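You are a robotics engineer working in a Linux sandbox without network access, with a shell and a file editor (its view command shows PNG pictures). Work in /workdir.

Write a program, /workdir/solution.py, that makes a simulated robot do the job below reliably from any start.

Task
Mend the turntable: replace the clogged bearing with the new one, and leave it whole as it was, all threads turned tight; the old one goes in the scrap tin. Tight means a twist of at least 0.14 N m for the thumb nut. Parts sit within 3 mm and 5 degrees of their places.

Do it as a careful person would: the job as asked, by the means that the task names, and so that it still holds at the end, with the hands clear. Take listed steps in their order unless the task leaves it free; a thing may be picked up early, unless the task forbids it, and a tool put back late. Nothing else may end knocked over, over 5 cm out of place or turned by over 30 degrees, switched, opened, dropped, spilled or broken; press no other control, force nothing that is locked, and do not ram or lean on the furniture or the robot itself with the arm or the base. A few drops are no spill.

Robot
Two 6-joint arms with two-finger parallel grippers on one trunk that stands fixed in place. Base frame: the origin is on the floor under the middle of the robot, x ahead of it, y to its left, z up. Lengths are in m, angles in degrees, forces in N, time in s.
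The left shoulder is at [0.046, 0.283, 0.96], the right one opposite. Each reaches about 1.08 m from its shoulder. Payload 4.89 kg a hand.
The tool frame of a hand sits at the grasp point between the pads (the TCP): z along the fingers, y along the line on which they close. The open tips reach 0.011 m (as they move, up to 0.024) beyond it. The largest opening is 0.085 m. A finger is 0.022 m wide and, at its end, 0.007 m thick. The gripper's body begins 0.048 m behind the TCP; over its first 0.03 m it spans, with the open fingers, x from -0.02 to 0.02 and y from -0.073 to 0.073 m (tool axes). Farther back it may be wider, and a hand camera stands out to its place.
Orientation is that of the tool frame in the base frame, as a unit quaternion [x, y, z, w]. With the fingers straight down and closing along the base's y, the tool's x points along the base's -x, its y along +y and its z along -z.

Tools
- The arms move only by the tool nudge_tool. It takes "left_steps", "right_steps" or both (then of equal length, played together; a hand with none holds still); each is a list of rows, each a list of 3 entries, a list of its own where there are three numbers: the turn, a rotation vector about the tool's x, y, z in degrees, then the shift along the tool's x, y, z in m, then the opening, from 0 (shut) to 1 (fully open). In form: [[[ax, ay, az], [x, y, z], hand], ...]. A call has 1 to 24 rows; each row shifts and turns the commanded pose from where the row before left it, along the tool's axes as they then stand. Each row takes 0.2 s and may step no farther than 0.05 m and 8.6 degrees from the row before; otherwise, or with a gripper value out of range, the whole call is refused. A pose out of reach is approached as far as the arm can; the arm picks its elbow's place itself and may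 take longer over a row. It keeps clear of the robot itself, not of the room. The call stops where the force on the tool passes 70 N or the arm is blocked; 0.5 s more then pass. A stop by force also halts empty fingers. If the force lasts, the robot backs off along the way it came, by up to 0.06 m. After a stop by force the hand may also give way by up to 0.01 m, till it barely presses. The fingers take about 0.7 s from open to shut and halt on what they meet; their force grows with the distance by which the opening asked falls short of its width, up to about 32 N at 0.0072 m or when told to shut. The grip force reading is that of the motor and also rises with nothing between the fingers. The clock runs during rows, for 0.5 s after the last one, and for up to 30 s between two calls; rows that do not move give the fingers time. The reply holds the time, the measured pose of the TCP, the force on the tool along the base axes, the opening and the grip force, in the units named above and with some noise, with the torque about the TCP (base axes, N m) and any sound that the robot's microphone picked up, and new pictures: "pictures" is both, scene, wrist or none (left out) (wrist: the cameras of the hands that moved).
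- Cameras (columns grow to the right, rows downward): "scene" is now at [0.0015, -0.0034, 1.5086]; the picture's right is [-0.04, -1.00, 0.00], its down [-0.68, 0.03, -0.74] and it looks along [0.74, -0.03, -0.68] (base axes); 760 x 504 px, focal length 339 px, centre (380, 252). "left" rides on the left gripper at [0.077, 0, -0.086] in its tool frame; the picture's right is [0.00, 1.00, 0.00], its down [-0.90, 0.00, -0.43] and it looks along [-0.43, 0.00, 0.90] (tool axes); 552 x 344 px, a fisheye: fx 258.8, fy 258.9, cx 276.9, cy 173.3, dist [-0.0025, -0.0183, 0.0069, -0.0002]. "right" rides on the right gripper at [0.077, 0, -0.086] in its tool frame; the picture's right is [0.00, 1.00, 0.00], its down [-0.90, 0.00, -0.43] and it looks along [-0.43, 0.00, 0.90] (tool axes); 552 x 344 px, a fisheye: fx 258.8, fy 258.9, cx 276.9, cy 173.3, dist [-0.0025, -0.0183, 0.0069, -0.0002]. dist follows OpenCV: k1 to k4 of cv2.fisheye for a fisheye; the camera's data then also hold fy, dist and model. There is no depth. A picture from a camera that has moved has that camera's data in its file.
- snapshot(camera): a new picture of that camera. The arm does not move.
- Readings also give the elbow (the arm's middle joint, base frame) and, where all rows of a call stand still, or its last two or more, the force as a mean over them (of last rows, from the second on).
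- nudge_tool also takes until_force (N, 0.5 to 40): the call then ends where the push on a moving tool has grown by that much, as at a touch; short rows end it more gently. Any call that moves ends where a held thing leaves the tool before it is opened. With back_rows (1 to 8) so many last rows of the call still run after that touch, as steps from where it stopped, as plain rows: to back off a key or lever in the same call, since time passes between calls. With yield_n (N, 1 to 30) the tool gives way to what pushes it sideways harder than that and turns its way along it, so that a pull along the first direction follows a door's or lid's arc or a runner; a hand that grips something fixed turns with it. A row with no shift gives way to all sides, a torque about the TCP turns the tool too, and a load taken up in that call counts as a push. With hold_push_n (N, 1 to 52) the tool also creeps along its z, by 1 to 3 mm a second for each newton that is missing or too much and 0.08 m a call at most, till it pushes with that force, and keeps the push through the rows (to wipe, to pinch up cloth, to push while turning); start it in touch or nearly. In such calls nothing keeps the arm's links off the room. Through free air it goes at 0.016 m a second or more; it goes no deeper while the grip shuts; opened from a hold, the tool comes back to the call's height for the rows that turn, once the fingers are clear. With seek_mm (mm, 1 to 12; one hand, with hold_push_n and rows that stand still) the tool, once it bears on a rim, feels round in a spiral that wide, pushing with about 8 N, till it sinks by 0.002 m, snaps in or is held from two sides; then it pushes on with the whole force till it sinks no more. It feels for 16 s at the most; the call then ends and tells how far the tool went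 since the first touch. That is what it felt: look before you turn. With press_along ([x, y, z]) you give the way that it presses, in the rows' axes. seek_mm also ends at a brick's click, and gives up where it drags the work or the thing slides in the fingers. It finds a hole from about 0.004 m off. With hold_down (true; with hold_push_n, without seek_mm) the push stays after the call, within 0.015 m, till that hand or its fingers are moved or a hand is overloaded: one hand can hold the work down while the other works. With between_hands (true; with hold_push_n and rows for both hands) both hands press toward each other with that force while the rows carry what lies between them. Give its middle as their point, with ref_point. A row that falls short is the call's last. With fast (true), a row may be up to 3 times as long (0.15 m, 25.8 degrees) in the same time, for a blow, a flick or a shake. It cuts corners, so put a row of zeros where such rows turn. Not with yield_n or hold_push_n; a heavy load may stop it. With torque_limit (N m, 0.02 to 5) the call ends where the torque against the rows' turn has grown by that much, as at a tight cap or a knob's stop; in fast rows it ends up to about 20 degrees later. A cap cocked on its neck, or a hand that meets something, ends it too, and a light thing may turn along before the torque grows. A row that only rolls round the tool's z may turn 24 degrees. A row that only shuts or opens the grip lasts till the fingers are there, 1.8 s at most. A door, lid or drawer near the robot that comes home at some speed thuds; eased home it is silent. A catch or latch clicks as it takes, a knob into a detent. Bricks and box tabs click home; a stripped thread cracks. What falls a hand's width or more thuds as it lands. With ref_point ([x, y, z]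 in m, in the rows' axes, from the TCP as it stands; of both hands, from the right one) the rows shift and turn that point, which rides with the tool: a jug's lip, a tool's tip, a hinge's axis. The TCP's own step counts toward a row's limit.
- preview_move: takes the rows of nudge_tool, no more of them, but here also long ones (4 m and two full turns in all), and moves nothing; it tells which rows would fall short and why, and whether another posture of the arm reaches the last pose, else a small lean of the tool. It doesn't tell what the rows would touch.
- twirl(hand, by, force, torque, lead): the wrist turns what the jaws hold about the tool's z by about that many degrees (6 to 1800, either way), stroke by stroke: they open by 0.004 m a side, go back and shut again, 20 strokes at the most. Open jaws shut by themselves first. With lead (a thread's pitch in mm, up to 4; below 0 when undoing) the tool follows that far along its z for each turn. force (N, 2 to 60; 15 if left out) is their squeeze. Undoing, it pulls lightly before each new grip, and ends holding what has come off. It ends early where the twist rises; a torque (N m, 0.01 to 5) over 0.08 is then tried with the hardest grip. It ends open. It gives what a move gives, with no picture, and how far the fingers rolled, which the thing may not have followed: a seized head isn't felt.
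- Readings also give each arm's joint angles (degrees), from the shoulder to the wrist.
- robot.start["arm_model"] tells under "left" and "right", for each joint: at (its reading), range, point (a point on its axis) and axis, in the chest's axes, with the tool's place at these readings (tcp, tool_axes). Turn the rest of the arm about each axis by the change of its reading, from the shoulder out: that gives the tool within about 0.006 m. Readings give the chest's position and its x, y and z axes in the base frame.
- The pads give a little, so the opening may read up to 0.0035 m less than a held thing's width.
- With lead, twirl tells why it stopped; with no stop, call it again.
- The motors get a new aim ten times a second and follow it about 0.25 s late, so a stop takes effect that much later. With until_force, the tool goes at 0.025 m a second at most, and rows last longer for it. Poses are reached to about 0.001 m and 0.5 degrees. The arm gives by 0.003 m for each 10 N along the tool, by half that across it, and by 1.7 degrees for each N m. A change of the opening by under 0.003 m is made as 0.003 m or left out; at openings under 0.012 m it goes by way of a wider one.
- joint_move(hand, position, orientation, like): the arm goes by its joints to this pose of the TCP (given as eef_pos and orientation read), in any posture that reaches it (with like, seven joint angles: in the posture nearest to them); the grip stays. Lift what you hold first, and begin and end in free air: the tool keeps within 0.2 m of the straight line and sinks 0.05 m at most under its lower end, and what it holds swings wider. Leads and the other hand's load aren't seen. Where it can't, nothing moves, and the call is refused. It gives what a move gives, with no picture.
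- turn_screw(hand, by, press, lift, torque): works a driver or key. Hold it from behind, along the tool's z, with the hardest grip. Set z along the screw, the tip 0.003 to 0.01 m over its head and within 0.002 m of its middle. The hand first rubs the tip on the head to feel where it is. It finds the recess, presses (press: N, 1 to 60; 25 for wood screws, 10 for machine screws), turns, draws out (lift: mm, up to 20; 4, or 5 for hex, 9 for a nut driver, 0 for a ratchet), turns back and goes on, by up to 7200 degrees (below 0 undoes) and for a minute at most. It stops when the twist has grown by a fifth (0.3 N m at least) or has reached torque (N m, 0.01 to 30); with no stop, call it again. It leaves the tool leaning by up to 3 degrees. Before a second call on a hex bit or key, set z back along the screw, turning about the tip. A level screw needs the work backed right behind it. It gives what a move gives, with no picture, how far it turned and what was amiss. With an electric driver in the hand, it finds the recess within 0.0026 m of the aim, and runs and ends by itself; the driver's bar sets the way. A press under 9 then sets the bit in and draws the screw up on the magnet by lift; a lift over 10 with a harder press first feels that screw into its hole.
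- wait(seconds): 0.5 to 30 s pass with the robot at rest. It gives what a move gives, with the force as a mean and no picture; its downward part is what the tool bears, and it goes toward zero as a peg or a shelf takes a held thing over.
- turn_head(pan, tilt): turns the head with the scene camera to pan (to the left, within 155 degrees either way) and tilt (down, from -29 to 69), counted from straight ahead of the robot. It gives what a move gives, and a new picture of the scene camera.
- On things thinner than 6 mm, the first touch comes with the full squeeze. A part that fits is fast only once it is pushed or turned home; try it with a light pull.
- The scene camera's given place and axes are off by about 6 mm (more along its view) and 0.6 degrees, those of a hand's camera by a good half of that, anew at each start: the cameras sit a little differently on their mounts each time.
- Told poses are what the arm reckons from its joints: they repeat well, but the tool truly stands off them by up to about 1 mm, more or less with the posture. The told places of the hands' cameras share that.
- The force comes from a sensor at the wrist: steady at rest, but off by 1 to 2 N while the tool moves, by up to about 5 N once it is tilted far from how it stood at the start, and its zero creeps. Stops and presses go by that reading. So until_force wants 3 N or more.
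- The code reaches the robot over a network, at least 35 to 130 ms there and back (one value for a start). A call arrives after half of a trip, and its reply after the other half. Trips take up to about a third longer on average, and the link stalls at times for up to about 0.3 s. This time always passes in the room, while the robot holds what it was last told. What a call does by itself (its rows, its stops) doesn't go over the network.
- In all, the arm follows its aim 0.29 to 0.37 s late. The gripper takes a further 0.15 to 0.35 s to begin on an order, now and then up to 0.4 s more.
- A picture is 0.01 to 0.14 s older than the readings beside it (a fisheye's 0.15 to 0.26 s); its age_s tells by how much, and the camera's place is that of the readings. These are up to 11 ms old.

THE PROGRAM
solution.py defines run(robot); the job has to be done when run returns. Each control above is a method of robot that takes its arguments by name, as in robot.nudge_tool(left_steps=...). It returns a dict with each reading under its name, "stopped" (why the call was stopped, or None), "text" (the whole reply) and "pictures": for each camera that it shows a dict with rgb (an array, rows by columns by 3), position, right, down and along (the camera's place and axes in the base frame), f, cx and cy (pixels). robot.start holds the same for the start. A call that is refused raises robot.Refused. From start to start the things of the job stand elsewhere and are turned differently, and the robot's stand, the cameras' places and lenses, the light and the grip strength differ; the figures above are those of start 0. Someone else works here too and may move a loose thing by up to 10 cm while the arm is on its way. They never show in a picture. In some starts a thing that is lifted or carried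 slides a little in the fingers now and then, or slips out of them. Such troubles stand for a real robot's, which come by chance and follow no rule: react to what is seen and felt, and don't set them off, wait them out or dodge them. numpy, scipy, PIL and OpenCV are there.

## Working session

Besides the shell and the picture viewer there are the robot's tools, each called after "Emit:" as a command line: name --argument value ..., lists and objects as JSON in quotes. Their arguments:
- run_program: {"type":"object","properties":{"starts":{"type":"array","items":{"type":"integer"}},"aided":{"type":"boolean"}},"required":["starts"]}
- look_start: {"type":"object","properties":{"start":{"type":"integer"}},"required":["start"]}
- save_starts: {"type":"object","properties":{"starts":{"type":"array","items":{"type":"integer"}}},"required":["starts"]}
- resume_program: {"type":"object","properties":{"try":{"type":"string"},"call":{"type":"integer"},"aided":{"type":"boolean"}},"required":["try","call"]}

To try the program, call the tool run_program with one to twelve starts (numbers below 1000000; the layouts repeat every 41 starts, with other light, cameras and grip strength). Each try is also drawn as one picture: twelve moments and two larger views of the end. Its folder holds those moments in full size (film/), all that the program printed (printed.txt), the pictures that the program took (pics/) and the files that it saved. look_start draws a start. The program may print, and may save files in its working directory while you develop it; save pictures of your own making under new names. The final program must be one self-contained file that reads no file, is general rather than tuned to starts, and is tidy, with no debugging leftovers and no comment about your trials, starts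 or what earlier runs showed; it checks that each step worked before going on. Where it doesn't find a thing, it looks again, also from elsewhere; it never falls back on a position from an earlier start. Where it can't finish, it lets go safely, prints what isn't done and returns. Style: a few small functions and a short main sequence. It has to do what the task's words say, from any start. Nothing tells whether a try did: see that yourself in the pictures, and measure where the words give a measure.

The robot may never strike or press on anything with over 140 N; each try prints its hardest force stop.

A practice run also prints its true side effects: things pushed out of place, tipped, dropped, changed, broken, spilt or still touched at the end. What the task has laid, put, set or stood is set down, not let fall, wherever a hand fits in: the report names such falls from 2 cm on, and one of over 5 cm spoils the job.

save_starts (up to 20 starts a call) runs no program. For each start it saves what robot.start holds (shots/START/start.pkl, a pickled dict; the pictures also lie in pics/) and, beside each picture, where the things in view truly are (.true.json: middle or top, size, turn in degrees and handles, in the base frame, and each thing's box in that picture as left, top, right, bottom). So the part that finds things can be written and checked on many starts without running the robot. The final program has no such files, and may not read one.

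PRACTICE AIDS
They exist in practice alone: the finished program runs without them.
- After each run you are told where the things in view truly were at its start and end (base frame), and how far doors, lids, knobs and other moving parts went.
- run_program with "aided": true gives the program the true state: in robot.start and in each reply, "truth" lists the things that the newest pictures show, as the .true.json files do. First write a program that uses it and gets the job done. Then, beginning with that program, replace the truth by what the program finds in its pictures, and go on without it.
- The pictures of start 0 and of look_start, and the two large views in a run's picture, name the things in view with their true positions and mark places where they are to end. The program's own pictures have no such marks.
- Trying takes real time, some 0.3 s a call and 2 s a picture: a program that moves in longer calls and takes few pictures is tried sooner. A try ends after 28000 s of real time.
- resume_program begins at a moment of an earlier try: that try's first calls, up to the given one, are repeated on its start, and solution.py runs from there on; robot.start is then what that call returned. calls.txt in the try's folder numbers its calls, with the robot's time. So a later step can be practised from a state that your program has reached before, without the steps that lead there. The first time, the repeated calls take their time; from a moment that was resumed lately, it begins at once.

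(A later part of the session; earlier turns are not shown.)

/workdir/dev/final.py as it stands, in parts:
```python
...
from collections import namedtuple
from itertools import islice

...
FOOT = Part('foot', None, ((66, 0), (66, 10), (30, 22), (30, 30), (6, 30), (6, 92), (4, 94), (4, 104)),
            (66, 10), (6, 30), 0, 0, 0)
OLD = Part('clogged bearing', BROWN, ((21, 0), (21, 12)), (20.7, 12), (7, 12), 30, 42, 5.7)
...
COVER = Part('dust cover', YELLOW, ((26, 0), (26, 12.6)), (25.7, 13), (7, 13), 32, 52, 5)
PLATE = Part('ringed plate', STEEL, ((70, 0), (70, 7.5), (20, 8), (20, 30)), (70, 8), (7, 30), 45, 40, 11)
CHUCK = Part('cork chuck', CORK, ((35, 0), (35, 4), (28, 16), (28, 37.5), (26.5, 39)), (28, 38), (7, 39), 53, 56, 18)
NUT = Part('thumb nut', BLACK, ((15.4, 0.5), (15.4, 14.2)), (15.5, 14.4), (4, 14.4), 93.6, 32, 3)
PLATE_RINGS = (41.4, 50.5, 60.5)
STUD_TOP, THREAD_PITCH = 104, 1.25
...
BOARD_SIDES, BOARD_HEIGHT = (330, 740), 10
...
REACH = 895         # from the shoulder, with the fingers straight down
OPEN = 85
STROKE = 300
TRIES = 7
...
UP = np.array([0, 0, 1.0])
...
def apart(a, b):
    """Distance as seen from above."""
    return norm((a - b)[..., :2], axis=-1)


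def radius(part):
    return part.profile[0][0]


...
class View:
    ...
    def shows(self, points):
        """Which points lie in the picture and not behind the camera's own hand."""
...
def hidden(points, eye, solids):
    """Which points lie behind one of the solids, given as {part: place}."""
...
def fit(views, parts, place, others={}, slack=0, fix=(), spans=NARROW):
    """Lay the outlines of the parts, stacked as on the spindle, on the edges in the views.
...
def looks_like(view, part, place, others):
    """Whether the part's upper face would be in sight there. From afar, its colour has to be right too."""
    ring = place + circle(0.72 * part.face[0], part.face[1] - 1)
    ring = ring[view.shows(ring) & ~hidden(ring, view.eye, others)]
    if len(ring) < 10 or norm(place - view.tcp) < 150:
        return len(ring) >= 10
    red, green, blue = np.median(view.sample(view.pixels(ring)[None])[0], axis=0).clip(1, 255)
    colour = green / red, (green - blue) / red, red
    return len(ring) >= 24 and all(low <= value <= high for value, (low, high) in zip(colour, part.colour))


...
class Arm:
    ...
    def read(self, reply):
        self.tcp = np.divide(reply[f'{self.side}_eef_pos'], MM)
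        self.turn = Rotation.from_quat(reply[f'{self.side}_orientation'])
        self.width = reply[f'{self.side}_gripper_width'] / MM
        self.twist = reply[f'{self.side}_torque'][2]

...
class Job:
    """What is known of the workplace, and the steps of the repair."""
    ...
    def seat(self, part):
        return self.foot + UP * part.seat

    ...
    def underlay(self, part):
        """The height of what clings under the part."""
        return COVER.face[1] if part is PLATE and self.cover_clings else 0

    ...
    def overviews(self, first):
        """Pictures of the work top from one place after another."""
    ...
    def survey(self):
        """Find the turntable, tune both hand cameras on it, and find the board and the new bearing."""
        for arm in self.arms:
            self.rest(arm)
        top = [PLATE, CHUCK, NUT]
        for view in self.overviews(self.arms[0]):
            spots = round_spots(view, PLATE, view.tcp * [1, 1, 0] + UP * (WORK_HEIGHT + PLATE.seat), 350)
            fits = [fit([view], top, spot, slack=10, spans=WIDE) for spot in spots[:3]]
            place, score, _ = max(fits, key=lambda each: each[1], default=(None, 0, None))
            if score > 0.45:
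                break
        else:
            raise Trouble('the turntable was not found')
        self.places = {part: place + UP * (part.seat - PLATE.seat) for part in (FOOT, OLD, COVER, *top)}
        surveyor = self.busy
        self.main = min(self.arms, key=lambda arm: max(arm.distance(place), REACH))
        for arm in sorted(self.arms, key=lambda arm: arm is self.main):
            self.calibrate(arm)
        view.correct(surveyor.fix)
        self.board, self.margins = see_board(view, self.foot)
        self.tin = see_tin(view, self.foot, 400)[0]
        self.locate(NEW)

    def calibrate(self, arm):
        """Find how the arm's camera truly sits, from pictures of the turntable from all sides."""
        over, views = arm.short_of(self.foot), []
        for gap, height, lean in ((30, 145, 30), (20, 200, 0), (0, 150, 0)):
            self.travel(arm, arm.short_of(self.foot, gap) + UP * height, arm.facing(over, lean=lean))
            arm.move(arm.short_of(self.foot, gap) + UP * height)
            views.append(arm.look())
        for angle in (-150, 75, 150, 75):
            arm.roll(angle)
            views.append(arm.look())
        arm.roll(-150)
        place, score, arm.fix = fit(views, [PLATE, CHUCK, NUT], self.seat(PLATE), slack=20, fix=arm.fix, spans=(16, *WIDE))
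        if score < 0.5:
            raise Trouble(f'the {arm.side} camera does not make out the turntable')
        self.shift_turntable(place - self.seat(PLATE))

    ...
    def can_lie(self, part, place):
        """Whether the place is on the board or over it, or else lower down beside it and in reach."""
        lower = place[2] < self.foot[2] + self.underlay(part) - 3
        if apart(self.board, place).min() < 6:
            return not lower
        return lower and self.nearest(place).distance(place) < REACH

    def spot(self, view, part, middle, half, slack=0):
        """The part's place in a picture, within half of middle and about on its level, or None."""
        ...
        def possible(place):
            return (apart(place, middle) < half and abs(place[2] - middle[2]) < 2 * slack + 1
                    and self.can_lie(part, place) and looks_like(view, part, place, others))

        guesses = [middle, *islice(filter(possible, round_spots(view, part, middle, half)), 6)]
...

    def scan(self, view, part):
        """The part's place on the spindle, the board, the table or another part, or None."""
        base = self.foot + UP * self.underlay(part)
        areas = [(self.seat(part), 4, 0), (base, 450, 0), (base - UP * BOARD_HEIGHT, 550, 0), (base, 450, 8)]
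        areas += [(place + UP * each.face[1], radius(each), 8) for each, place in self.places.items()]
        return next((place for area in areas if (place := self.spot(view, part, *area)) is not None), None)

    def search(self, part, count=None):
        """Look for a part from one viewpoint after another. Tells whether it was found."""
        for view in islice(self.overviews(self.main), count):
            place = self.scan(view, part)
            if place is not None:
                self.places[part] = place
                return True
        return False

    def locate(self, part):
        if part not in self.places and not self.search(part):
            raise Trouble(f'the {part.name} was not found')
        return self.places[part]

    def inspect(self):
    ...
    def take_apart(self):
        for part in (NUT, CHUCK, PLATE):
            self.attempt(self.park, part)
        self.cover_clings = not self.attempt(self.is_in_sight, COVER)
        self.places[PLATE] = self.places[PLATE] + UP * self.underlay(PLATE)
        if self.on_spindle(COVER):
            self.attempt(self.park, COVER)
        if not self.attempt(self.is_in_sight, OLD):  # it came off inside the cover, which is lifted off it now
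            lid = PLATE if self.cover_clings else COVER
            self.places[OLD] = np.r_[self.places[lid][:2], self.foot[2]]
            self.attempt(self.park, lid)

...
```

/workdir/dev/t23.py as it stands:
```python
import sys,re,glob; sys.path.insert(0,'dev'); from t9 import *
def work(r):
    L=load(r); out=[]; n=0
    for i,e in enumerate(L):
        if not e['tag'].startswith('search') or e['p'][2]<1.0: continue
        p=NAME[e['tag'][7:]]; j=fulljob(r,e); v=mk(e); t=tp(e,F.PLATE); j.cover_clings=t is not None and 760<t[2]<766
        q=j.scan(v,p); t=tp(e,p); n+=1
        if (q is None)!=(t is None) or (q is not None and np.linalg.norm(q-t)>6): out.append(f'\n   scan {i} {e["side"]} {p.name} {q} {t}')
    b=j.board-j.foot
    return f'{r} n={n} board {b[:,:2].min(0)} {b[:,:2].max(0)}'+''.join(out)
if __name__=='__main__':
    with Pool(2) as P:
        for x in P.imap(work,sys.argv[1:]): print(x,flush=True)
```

View /tmp/a.png

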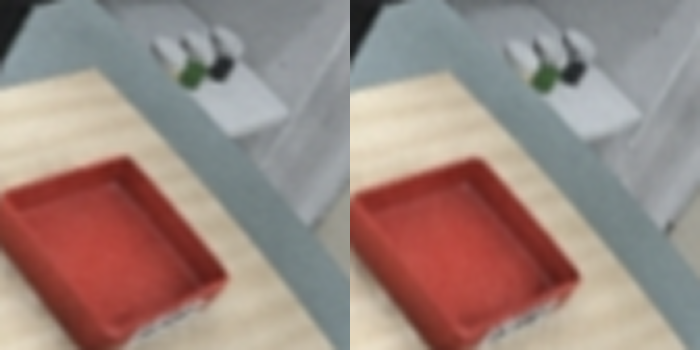

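```bash
cd /workdir && python - <<'E'
s=open('dev/final.py').read()
def rep(a,b):
    global s
    assert s.count(a)==1,a
    s=s.replace(a,b)
a=s.index('    def scan(self'); b=s.index('    def locate(self')
s=s[:a]+'''    def search(self, part, count=None):
        """Look for a part from one viewpoint after another. Tells whether it was found."""
        base = self.foot + UP * self.underlay(part)
        likely = [(self.seat(part), 4), (base, 450), (base - UP * BOARD_HEIGHT, 550)]
        on_parts = [(place + UP * each.face[1], radius(each), 8) for each, place in self.places.items()]
        rounds = tee(islice(self.overviews(self.main), count))
        for views, areas in zip(rounds, (likely, [(base, 450, 8), *on_parts])):
            for place in (self.spot(view, part, *area) for view in views for area in areas):
                if place is not None:
                    self.places[part] = place
                    return True
        return False

'''+s[b:]
rep("from itertools import islice","from itertools import islice, tee")
rep("""            return (apart(place, middle) < half and abs(place[2] - middle[2]) < 2 * slack + 1
                    and self.can_lie(part, place) and looks_like(view, part, place, others))
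""","""            near = apart(place, middle) < half and abs(place[2] - middle[2]) < 2 * slack + 1
            return near and self.can_lie(part, place) and looks_like(view, part, place, others)
""")
rep("""    ring = ring[view.shows(ring) & ~hidden(ring, view.eye, others)]
""","""    ring = ring[view.shows(ring) & ~hidden(ring, view.eye, others) & (norm(place - view.eye) < SIGHT)]
""")
rep("OPEN = 85\n","SIGHT = 560         # how far off a hand camera tells the parts from other things\nOPEN = 85\n")
open('dev/final.py','w').write(s)
s=open('dev/t9.py').read()
s=s.replace("def work(r):","""def _scan(j,v,p):
    keep=dict(j.places); j.places.pop(p,None); j.main=None; j.overviews=lambda a:[v]; q=j.places[p] if j.search(p) else None; j.places=keep; return q
F.Job.scan=_scan
def work(r):""",1)
open('dev/t9.py','w').write(s)
E
python dev/t23.py $(ls runs/02[1356]_*/log.pkl runs/017_*/log.pkl | sed 's/runs.//; s/start//; s/.log.pkl//') | grep -B1 scan | cut -c1-110; cat dev/final.py dev/hook.py > solution.py
```

```text
025_5 n=4 board [-180. -376.] [148. 360.]
   scan 19 right new bearing None [937. 118. 750.]
   scan 20 right new bearing [855.04 -92.35 750.39] [937. 118. 750.]
   scan 30 right new bearing None [784. 373. 740.]
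--
026_5 n=15 board [-180. -376.] [148. 360.]
   scan 19 right new bearing None [937. 119. 750.]
   scan 20 right new bearing None [937. 119. 750.]
   scan 30 right new bearing None [785. 373. 740.]
   scan 31 right new bearing [ 840.32 -109.41  773.31] [785. 373. 740.]
   scan 34 right new bearing None [785. 373. 740.]
   scan 35 right new bearing [773.92 -89.45 793.8 ] [785. 373. 740.]
   scan 38 right new bearing None [785. 373. 740.]
   scan 39 right new bearing None [785. 373. 740.]
   scan 40 right new bearing None [785. 373. 740.]
   scan 45 right new bearing None [785. 373. 740.]
   scan 46 right new bearing None [785. 373. 740.]
```

Emit:
run_program --starts '[123,126,127,130,131,132,133,134,135,136,137,138]' --aided true

```text
start 123: the program ran to its end; ended at 766 s after 471 calls; force stops 0; side effects: none; picture: runs/027_start123/film.png
truly, at the start (base frame, m): new bearing middle [0.735, 0.195, 0.756], turned -139.0 degrees; ringed plate middle [0.815, 0.0, 0.81], turned -90.0 degrees; cork chuck middle [0.815, 0.0, 0.822], turned -90.0 degrees; thumb nut middle [0.815, 0.0, 0.851], turned -90.0 degrees; scrap tin top [0.835, -0.24, 0.754], turned -90.0 degrees; scrap tin middle [0.835, -0.24, 0.762], turned -90.0 degrees; repair ware board middle [0.795, 0.0, 0.745], turned -90.0 degrees; turntable foot middle [0.815, 0.0, 0.802], turned -90.0 degrees
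truly, at the end (base frame, m): ringed plate middle [0.815, -0.001, 0.81], turned -90.0 degrees; cork chuck middle [0.815, -0.002, 0.822], turned -90.0 degrees; thumb nut middle [0.815, -0.001, 0.851], turned 144.0 degrees; clogged bearing middle [0.834, -0.237, 0.76], turned 165.0 degrees; scrap tin top [0.835, -0.24, 0.754], turned -90.0 degrees; scrap tin middle [0.835, -0.24, 0.762], turned -90.0 degrees
Trouble: the ringed plate slipped out of the fingers.
Trouble: the clogged bearing slipped out of the fingers.
The turntable is mended.

start 126: the program ran to its end; ended at 778 s after 490 calls; force stops 0; side effects: none; picture: runs/027_start126/film.png
truly, at the start (base frame, m): new bearing middle [0.77, 0.266, 0.756], turned 122.0 degrees; ringed plate middle [0.815, 0.0, 0.81], turned -90.0 degrees; cork chuck middle [0.815, 0.0, 0.822], turned -90.0 degrees; thumb nut middle [0.815, 0.0, 0.851], turned -90.0 degrees; scrap tin top [0.835, -0.24, 0.754], turned -90.0 degrees
truly, at the end (base frame, m): ringed plate middle [0.816, -0.001, 0.81], turned -90.0 degrees; cork chuck middle [0.816, 0.0, 0.822], turned -96.0 degrees; thumb nut middle [0.815, 0.0, 0.851], turned 82.0 degrees; clogged bearing middle [0.836, -0.242, 0.76], turned -172.0 degrees; scrap tin top [0.835, -0.24, 0.754], turned -90.0 degrees; scrap tin middle [0.835, -0.24, 0.762], turned -90.0 degrees
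Trouble: the clogged bearing slipped out of the fingers.
The turntable is mended.

start 127: the program ran to its end; ended at 758 s after 464 calls; force stops 0; side effects: none; picture: runs/027_start127/film.png
truly, at the start (base frame, m): new bearing middle [0.818, 0.231, 0.756], turned 142.0 degrees; ringed plate middle [0.815, 0.0, 0.81], turned -90.0 degrees; cork chuck middle [0.815, 0.0, 0.822], turned -90.0 degrees; thumb nut middle [0.815, 0.0, 0.851], turned -90.0 degrees; scrap tin top [0.835, -0.24, 0.754], turned -90.0 degrees; scrap tin middle [0.835, -0.24, 0.762], turned -90.0 degrees
truly, at the end (base frame, m): ringed plate middle [0.816, 0.001, 0.81], turned -96.0 degrees; cork chuck middle [0.815, 0.001, 0.822], turned -91.0 degrees; thumb nut middle [0.816, 0.0, 0.851], turned 115.0 degrees; clogged bearing middle [0.835, -0.239, 0.76], turned -119.0 degrees; scrap tin top [0.835, -0.24, 0.754], turned -90.0 degrees; scrap tin middle [0.835, -0.24, 0.762], turned -90.0 degrees
The turntable is mended.

start 130: the program ran to its end; ended at 640 s after 420 calls; force stops 0; side effects: none; picture: runs/027_start130/film.png
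truly, at the start (base frame, m): new bearing middle [0.865, 0.31, 0.756], turned -141.0 degrees; ringed plate middle [0.815, 0.05, 0.81], turned -90.0 degrees; cork chuck middle [0.815, 0.05, 0.822], turned -90.0 degrees; thumb nut middle [0.815, 0.05, 0.851], turned -90.0 degrees; scrap tin top [0.835, -0.19, 0.754], turned -90.0 degrees; scrap tin middle [0.835, -0.19, 0.762], turned -90.0 degrees; turntable foot middle [0.815, 0.05, 0.802], turned -90.0 degrees; repair ware board middle [0.795, 0.05, 0.745], turned -90.0 degrees
truly, at the end (base frame, m): ringed plate middle [0.814, 0.05, 0.81], turned -90.0 degrees; cork chuck middle [0.815, 0.051, 0.822], turned -91.0 degrees; thumb nut middle [0.815, 0.05, 0.851], turned 154.0 degrees; clogged bearing middle [0.834, -0.19, 0.76], turned -122.0 degrees; scrap tin top [0.835, -0.19, 0.754], turned -90.0 degrees; scrap tin middle [0.835, -0.19, 0.762], turned -90.0 degrees
The turntable is mended.

start 131: the program ran to its end; ended at 739 s after 439 calls; force stops 0; side effects: none; picture: runs/027_start131/film.png
truly, at the start (base frame, m): new bearing middle [0.851, 0.327, 0.756], turned 50.0 degrees; ringed plate middle [0.815, 0.1, 0.81], turned -90.0 degrees; cork chuck middle [0.815, 0.1, 0.822], turned -90.0 degrees; thumb nut middle [0.815, 0.1, 0.851], turned -90.0 degrees; scrap tin top [0.835, -0.14, 0.754], turned -90.0 degrees; scrap tin middle [0.835, -0.14, 0.762], turned -90.0 degrees; repair ware board middle [0.795, 0.1, 0.745], turned -90.0 degrees; turntable foot middle [0.815, 0.1, 0.802], turned -90.0 degrees
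truly, at the end (base frame, m): ringed plate middle [0.815, 0.1, 0.81], turned -90.0 degrees; cork chuck middle [0.815, 0.1, 0.822], turned -90.0 degrees; thumb nut middle [0.815, 0.1, 0.851], turned 147.0 degrees; clogged bearing middle [0.833, -0.141, 0.76], turned -134.0 degrees; scrap tin top [0.835, -0.14, 0.754], turned -90.0 degrees
Trouble: the clogged bearing is not as it was.
The turntable is mended.

start 132: the program ran to its end; ended at 677 s after 438 calls; force stops 0; side effects: none; picture: runs/027_start132/film.png
truly, at the start (base frame, m): new bearing middle [0.885, 0.192, 0.756], turned 76.0 degrees; ringed plate middle [0.815, 0.05, 0.81], turned -90.0 degrees; cork chuck middle [0.815, 0.05, 0.822], turned -90.0 degrees; thumb nut middle [0.815, 0.05, 0.851], turned -90.0 degrees; scrap tin top [0.835, -0.19, 0.754], turned -90.0 degrees; scrap tin middle [0.835, -0.19, 0.762], turned -90.0 degrees
truly, at the end (base frame, m): ringed plate middle [0.816, 0.05, 0.81], turned -90.0 degrees; cork chuck middle [0.816, 0.049, 0.822], turned -90.0 degrees; thumb nut middle [0.815, 0.05, 0.851], turned 156.0 degrees; clogged bearing middle [0.835, -0.19, 0.76], turned -122.0 degrees; scrap tin top [0.835, -0.19, 0.754], turned -90.0 degrees; scrap tin middle [0.835, -0.19, 0.762], turned -90.0 degrees
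The turntable is mended.

start 133: the program ran to its end; ended at 696 s after 430 calls; force stops 0; side effects: none; picture: runs/027_start133/film.png
truly, at the start (base frame, m): new bearing middle [0.749, 0.209, 0.756], turned 95.0 degrees; ringed plate middle [0.815, 0.05, 0.81], turned -90.0 degrees; cork chuck middle [0.815, 0.05, 0.822], turned -90.0 degrees; thumb nut middle [0.815, 0.05, 0.851], turned -90.0 degrees; scrap tin top [0.835, -0.19, 0.754], turned -90.0 degrees; turntable foot middle [0.815, 0.05, 0.802], turned -90.0 degrees; repair ware board middle [0.795, 0.05, 0.745], turned -90.0 degrees; scrap tin middle [0.835, -0.19, 0.762], turned -90.0 degrees
truly, at the end (base frame, m): ringed plate middle [0.816, 0.051, 0.81], turned -91.0 degrees; cork chuck middle [0.816, 0.05, 0.822], turned -91.0 degrees; thumb nut middle [0.815, 0.05, 0.851], turned 156.0 degrees; clogged bearing middle [0.834, -0.19, 0.76], turned -122.0 degrees; scrap tin top [0.835, -0.19, 0.754], turned -90.0 degrees; scrap tin middle [0.835, -0.19, 0.762], turned -90.0 degrees
The turntable is mended.

start 134: the program ran to its end; ended at 672 s after 429 calls; force stops 0; side effects: none; picture: runs/027_start134/film.png
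truly, at the start (base frame, m): new bearing middle [0.814, 0.249, 0.756], turned -17.0 degrees; ringed plate middle [0.815, 0.0, 0.81], turned -90.0 degrees; cork chuck middle [0.815, 0.0, 0.822], turned -90.0 degrees; thumb nut middle [0.815, 0.0, 0.851], turned -90.0 degrees; scrap tin top [0.835, -0.24, 0.754], turned -90.0 degrees; scrap tin middle [0.835, -0.24, 0.762], turned -90.0 degrees
truly, at the end (base frame, m): ringed plate middle [0.815, 0.0, 0.81], turned -89.0 degrees; cork chuck middle [0.814, -0.001, 0.822], turned -90.0 degrees; thumb nut middle [0.815, 0.0, 0.851], turned 155.0 degrees; clogged bearing middle [0.834, -0.241, 0.76], turned -120.0 degrees; scrap tin top [0.835, -0.24, 0.754], turned -90.0 degrees; scrap tin middle [0.835, -0.24, 0.762], turned -90.0 degrees
The turntable is mended.

start 135: the program ran to its end; ended at 673 s after 434 calls; force stops 0; side effects: none; picture: runs/027_start135/film.png
truly, at the start (base frame, m): new bearing middle [0.835, 0.237, 0.756], turned -109.0 degrees; ringed plate middle [0.815, 0.0, 0.81], turned -90.0 degrees; cork chuck middle [0.815, 0.0, 0.822], turned -90.0 degrees; thumb nut middle [0.815, 0.0, 0.851], turned -90.0 degrees; scrap tin top [0.835, -0.24, 0.754], turned -90.0 degrees; scrap tin middle [0.835, -0.24, 0.762], turned -90.0 degrees
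truly, at the end (base frame, m): ringed plate middle [0.815, -0.001, 0.81], turned -90.0 degrees; cork chuck middle [0.815, -0.001, 0.822], turned -90.0 degrees; thumb nut middle [0.815, 0.0, 0.851], turned 154.0 degrees; clogged bearing middle [0.835, -0.241, 0.76], turned -119.0 degrees; scrap tin top [0.835, -0.24, 0.754], turned -90.0 degrees; scrap tin middle [0.835, -0.24, 0.762], turned -90.0 degrees
The turntable is mended.

start 136: the program ran to its end; ended at 691 s after 435 calls; force stops 0; side effects: none; picture: runs/027_start136/film.png
truly, at the start (base frame, m): new bearing middle [0.862, 0.226, 0.756], turned -73.0 degrees; ringed plate middle [0.815, 0.0, 0.81], turned -90.0 degrees; cork chuck middle [0.815, 0.0, 0.822], turned -90.0 degrees; thumb nut middle [0.815, 0.0, 0.851], turned -90.0 degrees; scrap tin top [0.835, -0.24, 0.754], turned -90.0 degrees; scrap tin middle [0.835, -0.24, 0.762], turned -90.0 degrees
truly, at the end (base frame, m): ringed plate middle [0.815, 0.0, 0.81], turned -90.0 degrees; cork chuck middle [0.815, 0.0, 0.822], turned -90.0 degrees; thumb nut middle [0.815, 0.0, 0.851], turned 152.0 degrees; clogged bearing middle [0.834, -0.239, 0.76], turned -121.0 degrees; scrap tin top [0.835, -0.24, 0.754], turned -90.0 degrees; scrap tin middle [0.835, -0.24, 0.762], turned -90.0 degrees
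The turntable is mended.

start 137: the program ran to its end; ended at 676 s after 440 calls; force stops 0; side effects: none; picture: runs/027_start137/film.png
truly, at the start (base frame, m): new bearing middle [0.902, 0.311, 0.756], turned -125.0 degrees; ringed plate middle [0.815, 0.05, 0.81], turned -90.0 degrees; cork chuck middle [0.815, 0.05, 0.822], turned -90.0 degrees; thumb nut middle [0.815, 0.05, 0.851], turned -90.0 degrees; scrap tin top [0.835, -0.19, 0.754], turned -90.0 degrees; turntable foot middle [0.815, 0.05, 0.802], turned -90.0 degrees; repair ware board middle [0.795, 0.05, 0.745], turned -90.0 degrees
truly, at the end (base frame, m): ringed plate middle [0.816, 0.049, 0.81], turned -90.0 degrees; cork chuck middle [0.815, 0.049, 0.822], turned -91.0 degrees; thumb nut middle [0.815, 0.05, 0.851], turned 152.0 degrees; clogged bearing middle [0.833, -0.19, 0.76], turned -125.0 degrees; scrap tin top [0.835, -0.19, 0.754], turned -90.0 degrees; scrap tin middle [0.835, -0.19, 0.762], turned -90.0 degrees
The turntable is mended.

start 138: the program ran to its end; ended at 799 s after 498 calls; force stops 0; side effects: none; picture: runs/027_start138/film.png
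truly, at the start (base frame, m): new bearing middle [0.874, 0.289, 0.756], turned 108.0 degrees; ringed plate middle [0.815, 0.1, 0.81], turned -90.0 degrees; cork chuck middle [0.815, 0.1, 0.822], turned -90.0 degrees; thumb nut middle [0.815, 0.1, 0.851], turned -90.0 degrees; scrap tin top [0.835, -0.14, 0.754], turned -90.0 degrees; turntable foot middle [0.815, 0.1, 0.802], turned -90.0 degrees; repair ware board middle [0.795, 0.1, 0.745], turned -90.0 degrees; scrap tin middle [0.835, -0.14, 0.762], turned -90.0 degrees
truly, at the end (base frame, m): ringed plate middle [0.815, 0.1, 0.81], turned -91.0 degrees; cork chuck middle [0.816, 0.1, 0.822], turned -95.0 degrees; thumb nut middle [0.815, 0.1, 0.851], turned 140.0 degrees; clogged bearing middle [0.835, -0.14, 0.76], turned -104.0 degrees; scrap tin top [0.835, -0.14, 0.754], turned -90.0 degrees
The turntable is mended.
```

```bash
cd /workdir && ls runs | tail -14 | tr '\n' ' '; echo; grep -H " twist" runs/027_*/out.txt | cut -c1-80; grep -B8 -A22 TROUBLE runs/027_start131/out.txt | cut -c1-170
```

```text
026_start2 026_start5 027_start123 027_start126 027_start127 027_start130 027_start131 027_start132 027_start133 027_start134 027_start135 027_start136 027_start137 027_start138 
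runs/027_start123/out.txt: 755.5    twist 0.23
runs/027_start126/out.txt: 767.3    twist 0.23
runs/027_start127/out.txt: 747.9    twist 0.27
runs/027_start130/out.txt: 630.2    twist 0.23
runs/027_start131/out.txt: 728.9    twist 0.24
runs/027_start132/out.txt: 667.4    twist 0.21
runs/027_start133/out.txt: 684.8    twist 0.23
runs/027_start134/out.txt: 661.6    twist 0.22
runs/027_start135/out.txt: 662.7    twist 0.25
runs/027_start136/out.txt: 680.7    twist 0.24
runs/027_start137/out.txt: 666.3    twist 0.23
runs/027_start138/out.txt: 788.6    twist 0.3
 324.1     grip [ 0.1  0.  27.7] w 41.599999999999994
 325.0     hold 32 [ 0.1  0.  27.7] seen [ 0.5  0.5 27.6] err [-0.2 -0.5  0.3] 0
 332.5    put_down left [734.9  -4.2 750.3]
 339.9     lowered 0.1 off [ 0.1 -0.1]
 344.0   pick right clogged bearing
 358.7    spot 33 clogged bearing 25 [733.7  -4.7 750.3] err [-1.3 -0.7  0.3] 0
 363.1    spot 34 clogged bearing 5 None true [673. -48. 750.] 0
 363.1    spot 34 clogged bearing 5 None true [673. -48. 750.] 0
 363.1    TROUBLE the clogged bearing is not as it was
 363.1  make_safe
 367.1   inspect
 375.2  foot [815.   99.8 750.3] err [ 0.  -0.2  0.3] None
 375.2  scrap clogged bearing
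 375.2   search clogged bearing
 379.7    spot 36 clogged bearing 4 None true [673. -48. 750.] 0
 379.7    spot 36 clogged bearing 450 [674.4 -49.3 750.3] err [ 1.4 -1.3  0.3] 0
 379.7   pick right clogged bearing
 393.2    spot 37 clogged bearing 25 [672.3 -49.4 750.3] err [-0.7 -1.4  0.3] 0
 397.6    spot 38 clogged bearing 5 [672.9 -49.3 750.3] err [-0.1 -1.3  0.3] 0
 401.3    settled [-0.4  0.2]
 403.6    grip [-0.4 -0.  27.8] w 40.9
 404.5    hold 39 [-0.4 -0.  27.8] seen [-0.9  0.  29. ] err [-1.2 -0.2  0.3] 0
 416.5   put_down right [ 832.9 -141.2  754.3]
 423.3    lowered -0.2 off [ 0.1 -0.8]
 431.4   spot 41 clogged bearing 35 [ 832.  -141.9  754.3] err [-1.  -0.9  0.3] 0
 431.4   inspect
 439.4  foot [815.2  99.7 750.3] err [ 0.2 -0.3  0.3] None
 439.4  mount new bearing
 439.4   pick left new bearing
 449.0    spot 43 new bearing 25 [851.2 326.7 750.3] err [ 0.2 -0.3  0.3] 0
 453.3    spot 44 new bearing 5 [851.5 326.7 750.3] err [ 0.5 -0.3  0.3] 0
```

View /workdir/runs/027_start131/film.png

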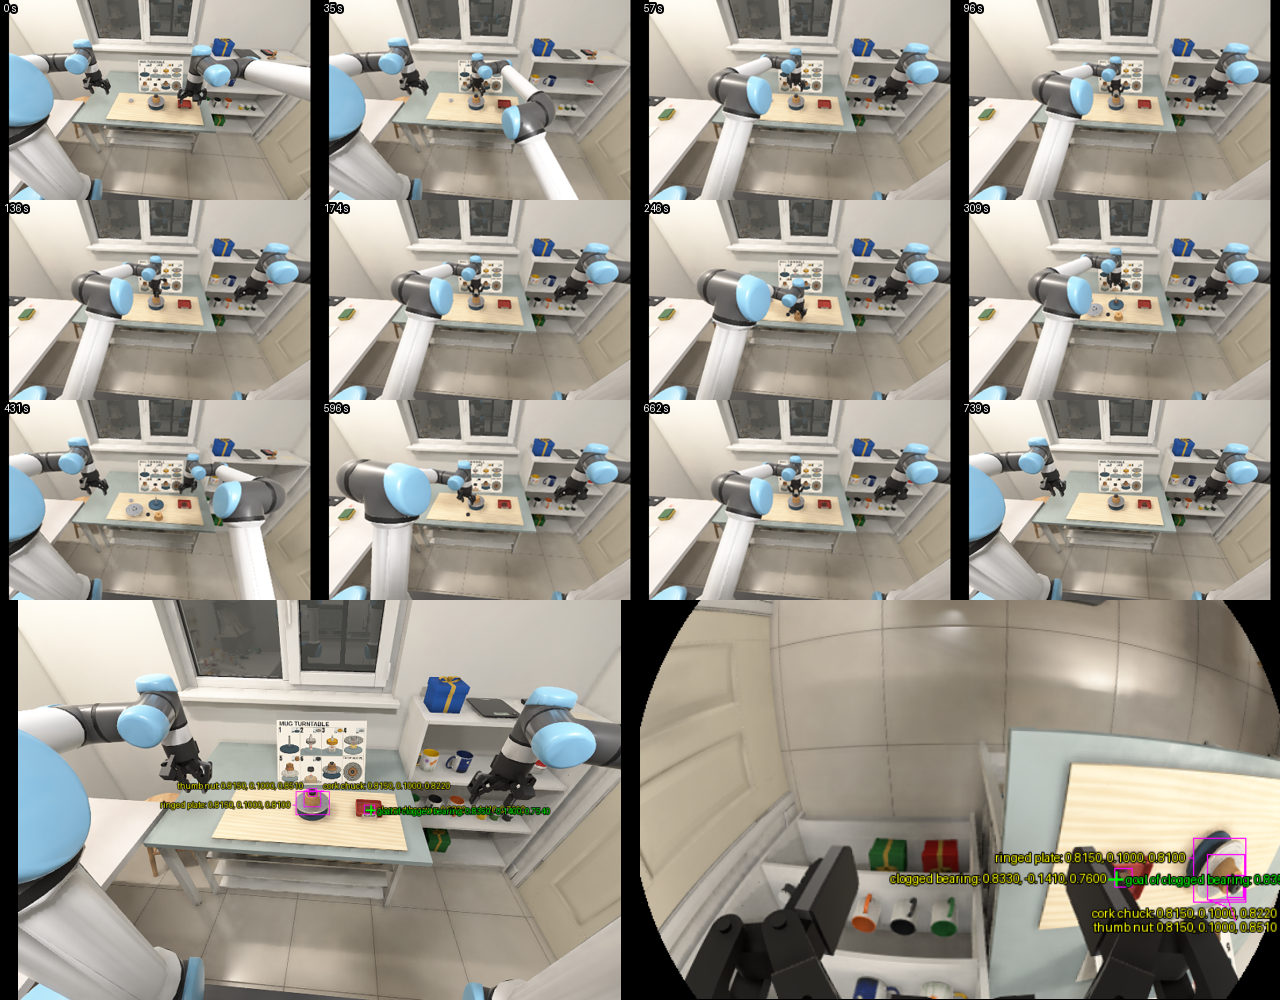

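```bash
cd /workdir && python -m pyflakes dev/final.py 2>&1 | head; awk 'length>120{print FILENAME":"FNR": "length}' dev/final.py; grep -n "truth\|open(\|pickle\|trial\|debug" dev/final.py; grep -n "print(" dev/final.py; python - <<'E'
import ast,re
s=open('/workdir/dev/final.py').read(); t=ast.parse(s)
names=[n.name for n in ast.walk(t) if isinstance(n,ast.FunctionDef)]+[x.id for n in t.body if isinstance(n,ast.Assign) for y in n.targets for x in ast.walk(y) if isinstance(x,ast.Name)]
print('unused',[n for n in names if len(re.findall(r'\b'+n+r'\b',s))<2])
print('longest',sorted([(n.end_lineno-n.lineno+1,n.name) for n in ast.walk(t) if isinstance(n,ast.FunctionDef)])[-5:], len(s.splitlines()))
E
```

```text
python3.13: No module named pyflakes
dev/final.py:468: 123
801:                print(f'Trouble: {reason}.')
840:        print('The turntable is mended.')
842:        print(f'Given up: {trouble}. Not done: {", ".join(name for name, _ in stages)}.')
847:        print(f'The hands could not be taken clear: {trouble}.')
unused []
longest [(18, 'run'), (18, 'scrap'), (19, 'reach_round'), (22, 'survey'), (35, 'fit')] 847
```

```bash
cd /workdir && python - <<'E'
s=open('dev/final.py').read()
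def rep(a,b):
    global s
    assert s.count(a)==1,a
    s=s.replace(a,b)
rep("        top = [PLATE, CHUCK, NUT]\n","")
rep("fit([view], top, spot,","fit([view], TOP, spot,")
rep("(FOOT, OLD, COVER, *top)","(FOOT, OLD, COVER, *TOP)")
rep("fit(views, [PLATE, CHUCK, NUT], self.seat(PLATE)","fit(views, TOP, self.seat(PLATE)")
rep("        for part in (NUT, CHUCK, PLATE):\n","        for part in reversed(TOP):\n")
rep("PLATE_RINGS = ","TOP = (PLATE, CHUCK, NUT)  # what shows of the whole turntable from above\nPLATE_RINGS = ")
open('dev/final.py','w').write(s)
E
python -c "import sys; sys.path.insert(0,'dev'); import final" && cp dev/final.py solution.py && md5sum solution.py && tail -22 solution.py
```

```text
438bb5e97cfaf7d23e934aa0df1b1a59  solution.py
        for part in (CHUCK, NUT) if self.cover_clings else (COVER, PLATE, CHUCK, NUT):
            self.attempt(self.mount, part)


def run(robot):
    job = Job(robot)
    stages = [('finding the turntable', lambda: job.attempt(job.survey)),
              ('taking the turntable apart', job.take_apart),
              ('scrapping the clogged bearing', lambda: job.attempt(job.scrap, OLD)),
              ('building the turntable up with the new bearing', job.build_up)]
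    try:
        while stages:
            stages[0][1]()
            del stages[0]
        print('The turntable is mended.')
    except (Trouble, robot.Refused) as trouble:
        print(f'Given up: {trouble}. Not done: {", ".join(name for name, _ in stages)}.')
    try:
        job.make_safe()
        job.rest(job.busy)
    except (Trouble, robot.Refused) as trouble:
        print(f'The hands could not be taken clear: {trouble}.')
```

Emit:
run_program --starts '[20,21,22,23,24,25,26,27,28,29,30]'

```text
start 20: the program ran to its end; ended at 661 s after 432 calls; force stops 0; side effects: none; picture: runs/028_start20/film.png
truly, at the start (base frame, m): new bearing middle [0.838, 0.287, 0.756], turned 6.0 degrees; ringed plate middle [0.815, 0.0, 0.81], turned -90.0 degrees; cork chuck middle [0.815, 0.0, 0.822], turned -90.0 degrees; thumb nut middle [0.815, 0.0, 0.851], turned -90.0 degrees; scrap tin top [0.835, -0.24, 0.754], turned -90.0 degrees; scrap tin middle [0.835, -0.24, 0.762], turned -90.0 degrees; turntable foot middle [0.815, 0.0, 0.802], turned -90.0 degrees; repair ware board middle [0.795, 0.0, 0.745], turned -90.0 degrees
truly, at the end (base frame, m): ringed plate middle [0.815, 0.0, 0.81], turned -90.0 degrees; cork chuck middle [0.816, 0.0, 0.822], turned -90.0 degrees; thumb nut middle [0.815, 0.0, 0.851], turned 152.0 degrees; clogged bearing middle [0.834, -0.241, 0.76], turned -120.0 degrees; scrap tin top [0.835, -0.24, 0.754], turned -90.0 degrees; scrap tin middle [0.835, -0.24, 0.762], turned -90.0 degrees
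Trouble: the new bearing slipped out of the fingers.
The turntable is mended.

start 21: the program ran to its end; ended at 767 s after 461 calls; force stops 0; side effects: none; picture: runs/028_start21/film.png
truly, at the start (base frame, m): new bearing middle [0.796, 0.293, 0.756], turned 30.0 degrees; ringed plate middle [0.865, 0.1, 0.81], turned -90.0 degrees; cork chuck middle [0.865, 0.1, 0.822], turned -90.0 degrees; thumb nut middle [0.865, 0.1, 0.851], turned -90.0 degrees; scrap tin top [0.885, -0.14, 0.754], turned -90.0 degrees; turntable foot middle [0.865, 0.1, 0.802], turned -90.0 degrees; repair ware board middle [0.845, 0.1, 0.745], turned -90.0 degrees
truly, at the end (base frame, m): ringed plate middle [0.865, 0.1, 0.81], turned -90.0 degrees; cork chuck middle [0.865, 0.1, 0.822], turned -90.0 degrees; thumb nut middle [0.865, 0.1, 0.851], turned 150.0 degrees; clogged bearing middle [0.884, -0.14, 0.76], turned -112.0 degrees; scrap tin top [0.885, -0.14, 0.754], turned -90.0 degrees
The turntable is mended.

start 22: the program ran to its end; ended at 703 s after 438 calls; force stops 0; side effects: none; picture: runs/028_start22/film.png
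truly, at the start (base frame, m): new bearing middle [0.904, 0.197, 0.756], turned 13.0 degrees; ringed plate middle [0.865, 0.05, 0.81], turned -90.0 degrees; cork chuck middle [0.865, 0.05, 0.822], turned -90.0 degrees; thumb nut middle [0.865, 0.05, 0.851], turned -90.0 degrees; scrap tin top [0.885, -0.19, 0.754], turned -90.0 degrees
truly, at the end (base frame, m): ringed plate middle [0.866, 0.05, 0.81], turned -90.0 degrees; cork chuck middle [0.866, 0.051, 0.822], turned -90.0 degrees; thumb nut middle [0.865, 0.05, 0.851], turned 154.0 degrees; clogged bearing middle [0.884, -0.189, 0.76], turned -160.0 degrees; scrap tin top [0.885, -0.19, 0.754], turned -90.0 degrees
The turntable is mended.

start 23: the program ran to its end; ended at 769 s after 494 calls; force stops 0; side effects: none; picture: runs/028_start23/film.png
truly, at the start (base frame, m): new bearing middle [0.867, 0.1, 0.756], turned 77.0 degrees; ringed plate middle [0.865, -0.05, 0.81], turned -90.0 degrees; cork chuck middle [0.865, -0.05, 0.822], turned -90.0 degrees; thumb nut middle [0.865, -0.05, 0.851], turned -90.0 degrees; scrap tin top [0.885, -0.29, 0.754], turned -90.0 degrees; scrap tin middle [0.885, -0.29, 0.762], turned -90.0 degrees
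truly, at the end (base frame, m): new bearing middle [0.864, -0.05, 0.786], turned 58.0 degrees; ringed plate middle [0.865, -0.051, 0.81], turned -94.0 degrees; cork chuck middle [0.865, -0.05, 0.822], turned -90.0 degrees; thumb nut middle [0.865, -0.05, 0.851], turned 155.0 degrees; clogged bearing middle [0.885, -0.29, 0.76], turned -115.0 degrees; scrap tin top [0.885, -0.29, 0.754], turned -90.0 degrees; scrap tin middle [0.885, -0.29, 0.762], turned -90.0 degrees
The turntable is mended.

start 24: the program ran to its end; ended at 751 s after 478 calls; force stops 0; side effects: none; picture: runs/028_start24/film.png
truly, at the start (base frame, m): new bearing middle [0.917, 0.167, 0.756], turned -81.0 degrees; ringed plate middle [0.815, 0.0, 0.81], turned -90.0 degrees; cork chuck middle [0.815, 0.0, 0.822], turned -90.0 degrees; thumb nut middle [0.815, 0.0, 0.851], turned -90.0 degrees; scrap tin top [0.835, -0.24, 0.754], turned -90.0 degrees; scrap tin middle [0.835, -0.24, 0.762], turned -90.0 degrees; turntable foot middle [0.815, 0.0, 0.802], turned -90.0 degrees; repair ware board middle [0.795, 0.0, 0.745], turned -90.0 degrees
truly, at the end (base frame, m): ringed plate middle [0.816, 0.001, 0.81], turned -92.0 degrees; cork chuck middle [0.815, 0.001, 0.822], turned -94.0 degrees; thumb nut middle [0.815, 0.0, 0.851], turned 154.0 degrees; clogged bearing middle [0.833, -0.239, 0.76], turned -115.0 degrees; scrap tin top [0.835, -0.24, 0.754], turned -90.0 degrees; scrap tin middle [0.835, -0.24, 0.762], turned -90.0 degrees
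Trouble: the cork chuck is not as it was.
The turntable is mended.

start 25: the program ran to its end; ended at 724 s after 441 calls; force stops 0; side effects: none; picture: runs/028_start25/film.png
truly, at the start (base frame, m): new bearing middle [0.831, 0.207, 0.756], turned -26.0 degrees; ringed plate middle [0.815, 0.05, 0.81], turned -90.0 degrees; cork chuck middle [0.815, 0.05, 0.822], turned -90.0 degrees; thumb nut middle [0.815, 0.05, 0.851], turned -90.0 degrees; scrap tin top [0.835, -0.19, 0.754], turned -90.0 degrees; scrap tin middle [0.835, -0.19, 0.762], turned -90.0 degrees
truly, at the end (base frame, m): ringed plate middle [0.814, 0.049, 0.81], turned -90.0 degrees; cork chuck middle [0.815, 0.049, 0.822], turned -91.0 degrees; thumb nut middle [0.815, 0.05, 0.851], turned 157.0 degrees; clogged bearing middle [0.834, -0.19, 0.76], turned -122.0 degrees; scrap tin top [0.835, -0.19, 0.754], turned -90.0 degrees; scrap tin middle [0.835, -0.19, 0.762], turned -90.0 degrees
The turntable is mended.

start 26: the program ran to its end; ended at 716 s after 454 calls; force stops 0; side effects: none; picture: runs/028_start26/film.png
truly, at the start (base frame, m): new bearing middle [0.938, 0.149, 0.756], turned -125.0 degrees; ringed plate middle [0.788, 0.131, 0.81], turned -135.0 degrees; cork chuck middle [0.788, 0.131, 0.822], turned -135.0 degrees; thumb nut middle [0.788, 0.131, 0.851], turned -135.0 degrees; scrap tin top [0.633, -0.053, 0.754], turned -135.0 degrees; scrap tin middle [0.633, -0.053, 0.762], turned -135.0 degrees; turntable leaflet middle [0.959, -0.131, 0.873], turned -145.0 degrees; turntable foot middle [0.788, 0.131, 0.802], turned -135.0 degrees; repair ware board middle [0.774, 0.145, 0.745], turned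 -135.0 degrees
truly, at the end (base frame, m): ringed plate middle [0.789, 0.131, 0.81], turned -136.0 degrees; cork chuck middle [0.788, 0.131, 0.822], turned -134.0 degrees; thumb nut middle [0.788, 0.131, 0.851], turned 119.0 degrees; clogged bearing middle [0.633, -0.053, 0.76], turned 134.0 degrees; scrap tin top [0.633, -0.053, 0.754], turned -135.0 degrees; repair ware board middle [0.774, 0.145, 0.745], turned -135.0 degrees
The turntable is mended.

start 27: the program ran to its end; ended at 706 s after 417 calls; force stops 0; side effects: none; picture: runs/028_start27/film.png
truly, at the start (base frame, m): new bearing middle [0.856, 0.068, 0.756], turned -121.0 degrees; ringed plate middle [0.815, -0.05, 0.81], turned -90.0 degrees; cork chuck middle [0.815, -0.05, 0.822], turned -90.0 degrees; thumb nut middle [0.815, -0.05, 0.851], turned -90.0 degrees; scrap tin top [0.835, -0.29, 0.754], turned -90.0 degrees; scrap tin middle [0.835, -0.29, 0.762], turned -90.0 degrees; turntable foot middle [0.815, -0.05, 0.802], turned -90.0 degrees; repair ware board middle [0.795, -0.05, 0.745], turned -90.0 degrees
truly, at the end (base frame, m): ringed plate middle [0.815, -0.05, 0.81], turned -90.0 degrees; cork chuck middle [0.816, -0.05, 0.822], turned -91.0 degrees; thumb nut middle [0.815, -0.05, 0.851], turned 158.0 degrees; clogged bearing middle [0.835, -0.29, 0.76], turned -116.0 degrees; scrap tin top [0.835, -0.29, 0.754], turned -90.0 degrees; scrap tin middle [0.835, -0.29, 0.762], turned -90.0 degrees
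The turntable is mended.

start 28: the program ran to its end; ended at 721 s after 491 calls; force stops 0; side effects: none; picture: runs/028_start28/film.png
truly, at the start (base frame, m): new bearing middle [0.9, 0.32, 0.756], turned 119.0 degrees; ringed plate middle [0.815, 0.1, 0.81], turned -90.0 degrees; cork chuck middle [0.815, 0.1, 0.822], turned -90.0 degrees; thumb nut middle [0.815, 0.1, 0.851], turned -90.0 degrees; scrap tin top [0.835, -0.14, 0.754], turned -90.0 degrees; scrap tin middle [0.835, -0.14, 0.762], turned -90.0 degrees
truly, at the end (base frame, m): ringed plate middle [0.815, 0.1, 0.81], turned -90.0 degrees; cork chuck middle [0.816, 0.1, 0.822], turned -90.0 degrees; thumb nut middle [0.815, 0.1, 0.851], turned 150.0 degrees; clogged bearing middle [0.834, -0.14, 0.76], turned -102.0 degrees; scrap tin top [0.835, -0.14, 0.754], turned -90.0 degrees
Trouble: the thumb nut is not as it was.
The turntable is mended.

start 29: the program ran to its end; ended at 574 s after 362 calls; force stops 0; side effects: none; picture: runs/028_start29/film.png
truly, at the start (base frame, m): new bearing middle [0.887, 0.23, 0.756], turned 69.0 degrees; ringed plate middle [0.865, -0.05, 0.81], turned -90.0 degrees; cork chuck middle [0.865, -0.05, 0.822], turned -90.0 degrees; thumb nut middle [0.865, -0.05, 0.851], turned -90.0 degrees; scrap tin top [0.885, -0.29, 0.754], turned -90.0 degrees; scrap tin middle [0.885, -0.29, 0.762], turned -90.0 degrees
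truly, at the end (base frame, m): new bearing middle [0.887, 0.23, 0.756], turned 69.0 degrees; ringed plate middle [0.811, -0.215, 0.782], turned -99.0 degrees; cork chuck middle [0.729, -0.014, 0.769], turned -83.0 degrees; thumb nut middle [0.749, -0.11, 0.757], turned 1.0 degrees; clogged bearing middle [0.865, -0.049, 0.786], turned -90.0 degrees; scrap tin top [0.885, -0.29, 0.754], turned -90.0 degrees; scrap tin middle [0.885, -0.29, 0.762], turned -90.0 degrees
Trouble: the dust cover is not as it was.
Trouble: the dust cover was not found.
Trouble: the dust cover was not found.
Trouble: the dust cover was not found.
Trouble: the dust cover was not found.
Trouble: the dust cover was not found.
Trouble: the dust cover was not found.
Given up: the dust cover was not found. Not done: taking the turntable apart, scrapping the clogged bearing, building the turntable up with the new bearing.

start 30: the program ran to its end; ended at 854 s after 505 calls; force stops 0; side effects: none; picture: runs/028_start30/film.png
truly, at the start (base frame, m): new bearing middle [0.898, 0.225, 0.756], turned -143.0 degrees; ringed plate middle [0.865, 0.05, 0.81], turned -90.0 degrees; cork chuck middle [0.865, 0.05, 0.822], turned -90.0 degrees; thumb nut middle [0.865, 0.05, 0.851], turned -90.0 degrees; scrap tin top [0.885, -0.19, 0.754], turned -90.0 degrees; scrap tin middle [0.885, -0.19, 0.762], turned -90.0 degrees; repair ware board middle [0.845, 0.05, 0.745], turned -90.0 degrees; turntable foot middle [0.865, 0.05, 0.802], turned -90.0 degrees
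truly, at the end (base frame, m): ringed plate middle [0.865, 0.051, 0.81], turned -90.0 degrees; cork chuck middle [0.864, 0.051, 0.822], turned -93.0 degrees; thumb nut middle [0.865, 0.05, 0.851], turned 152.0 degrees; clogged bearing middle [0.885, -0.189, 0.76], turned -165.0 degrees; scrap tin top [0.885, -0.19, 0.754], turned -90.0 degrees
The turntable is mended.
```

```bash
cd /workdir && cp dev/final.py dev/final_v28.py && cat dev/final.py dev/hook.py > solution.py; ls runs/028_start29/pics | grep png | tr '\n' ' '; cat runs/028_start29/pics/$(ls runs/028_start29/pics | grep json | sed -n 25p) | tr -d ' \n'
```

```text
000_left.png 000_right.png 000_scene.png 007_left.png 012_left.png 016_left.png 021_left.png 025_left.png 028_left.png 032_left.png 035_left.png 044_right.png 048_right.png 053_right.png 057_right.png 060_right.png 064_right.png 067_right.png 073_right.png 078_right.png 084_right.png 088_right.png 164_right.png 176_right.png 180_right.png 183_right.png 197_right.png 200_right.png 203_right.png 216_right.png 221_right.png 225_right.png 230_right.png 234_right.png 238_right.png 244_left.png 248_left.png 252_left.png 257_right.png 261_right.png 265_right.png 270_right.png 275_left.png 279_left.png 284_left.png 288_right.png 292_right.png 297_right.png 301_right.png 306_left.png 310_left.png 315_left.png 319_right.png 323_right.png 328_right.png 332_right.png 337_left.png 341_left.png 346_left.png 350_right.png 354_right.png 359_right.png 363_right.png 368_left.png 372_left.png 376_left.png 381_right.png 385_right.png 389_right.png 393_right.png 398_left.png 403_left.png 407_left.png {"position":[0.7947,-0.0825,0.9258],"right":[-0.4184,0.9083,0.0056],"down":[0.8221,0.376,0.4275],"along":[0.3862,0.1835,-0.904],"f":258.8,"cx":276.9,"cy":173.3,"fy":258.9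,"dist":[-0.0025,-0.0183,0.0069,-0.0002],"model":"fisheye","age_s":0.219}
```

Emit:
run_program --starts '[29,26]' --aided true

```text
start 29: the program ran to its end; ended at 735 s after 453 calls; force stops 0; side effects: none; picture: runs/029_start29/film.png
truly, at the start (base frame, m): new bearing middle [0.887, 0.23, 0.756], turned 69.0 degrees; ringed plate middle [0.865, -0.05, 0.81], turned -90.0 degrees; cork chuck middle [0.865, -0.05, 0.822], turned -90.0 degrees; thumb nut middle [0.865, -0.05, 0.851], turned -90.0 degrees; scrap tin top [0.885, -0.29, 0.754], turned -90.0 degrees; scrap tin middle [0.885, -0.29, 0.762], turned -90.0 degrees
truly, at the end (base frame, m): new bearing middle [0.864, -0.051, 0.786], turned 42.0 degrees; ringed plate middle [0.864, -0.051, 0.81], turned -90.0 degrees; cork chuck middle [0.864, -0.051, 0.822], turned -90.0 degrees; thumb nut middle [0.864, -0.051, 0.851], turned 158.0 degrees; clogged bearing middle [0.885, -0.29, 0.76], turned -115.0 degrees; scrap tin top [0.885, -0.29, 0.754], turned -90.0 degrees; scrap tin middle [0.885, -0.29, 0.762], turned -90.0 degrees
The turntable is mended.

start 26: the program ran to its end; ended at 740 s after 480 calls; force stops 0; side effects: none; picture: runs/029_start26/film.png
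truly, at the start (base frame, m): new bearing middle [0.938, 0.149, 0.756], turned -125.0 degrees; ringed plate middle [0.788, 0.131, 0.81], turned -135.0 degrees; cork chuck middle [0.788, 0.131, 0.822], turned -135.0 degrees; thumb nut middle [0.788, 0.131, 0.851], turned -135.0 degrees; scrap tin top [0.633, -0.053, 0.754], turned -135.0 degrees; scrap tin middle [0.633, -0.053, 0.762], turned -135.0 degrees; turntable leaflet middle [0.959, -0.131, 0.873], turned -145.0 degrees; turntable foot middle [0.788, 0.131, 0.802], turned -135.0 degrees; repair ware board middle [0.774, 0.145, 0.745], turned -135.0 degrees
truly, at the end (base frame, m): ringed plate middle [0.788, 0.13, 0.81], turned -136.0 degrees; cork chuck middle [0.787, 0.131, 0.822], turned -135.0 degrees; thumb nut middle [0.788, 0.131, 0.851], turned 113.0 degrees; clogged bearing middle [0.632, -0.052, 0.76], turned 133.0 degrees; scrap tin top [0.633, -0.053, 0.754], turned -135.0 degrees; repair ware board middle [0.774, 0.145, 0.745], turned -135.0 degrees
The turntable is mended.
```

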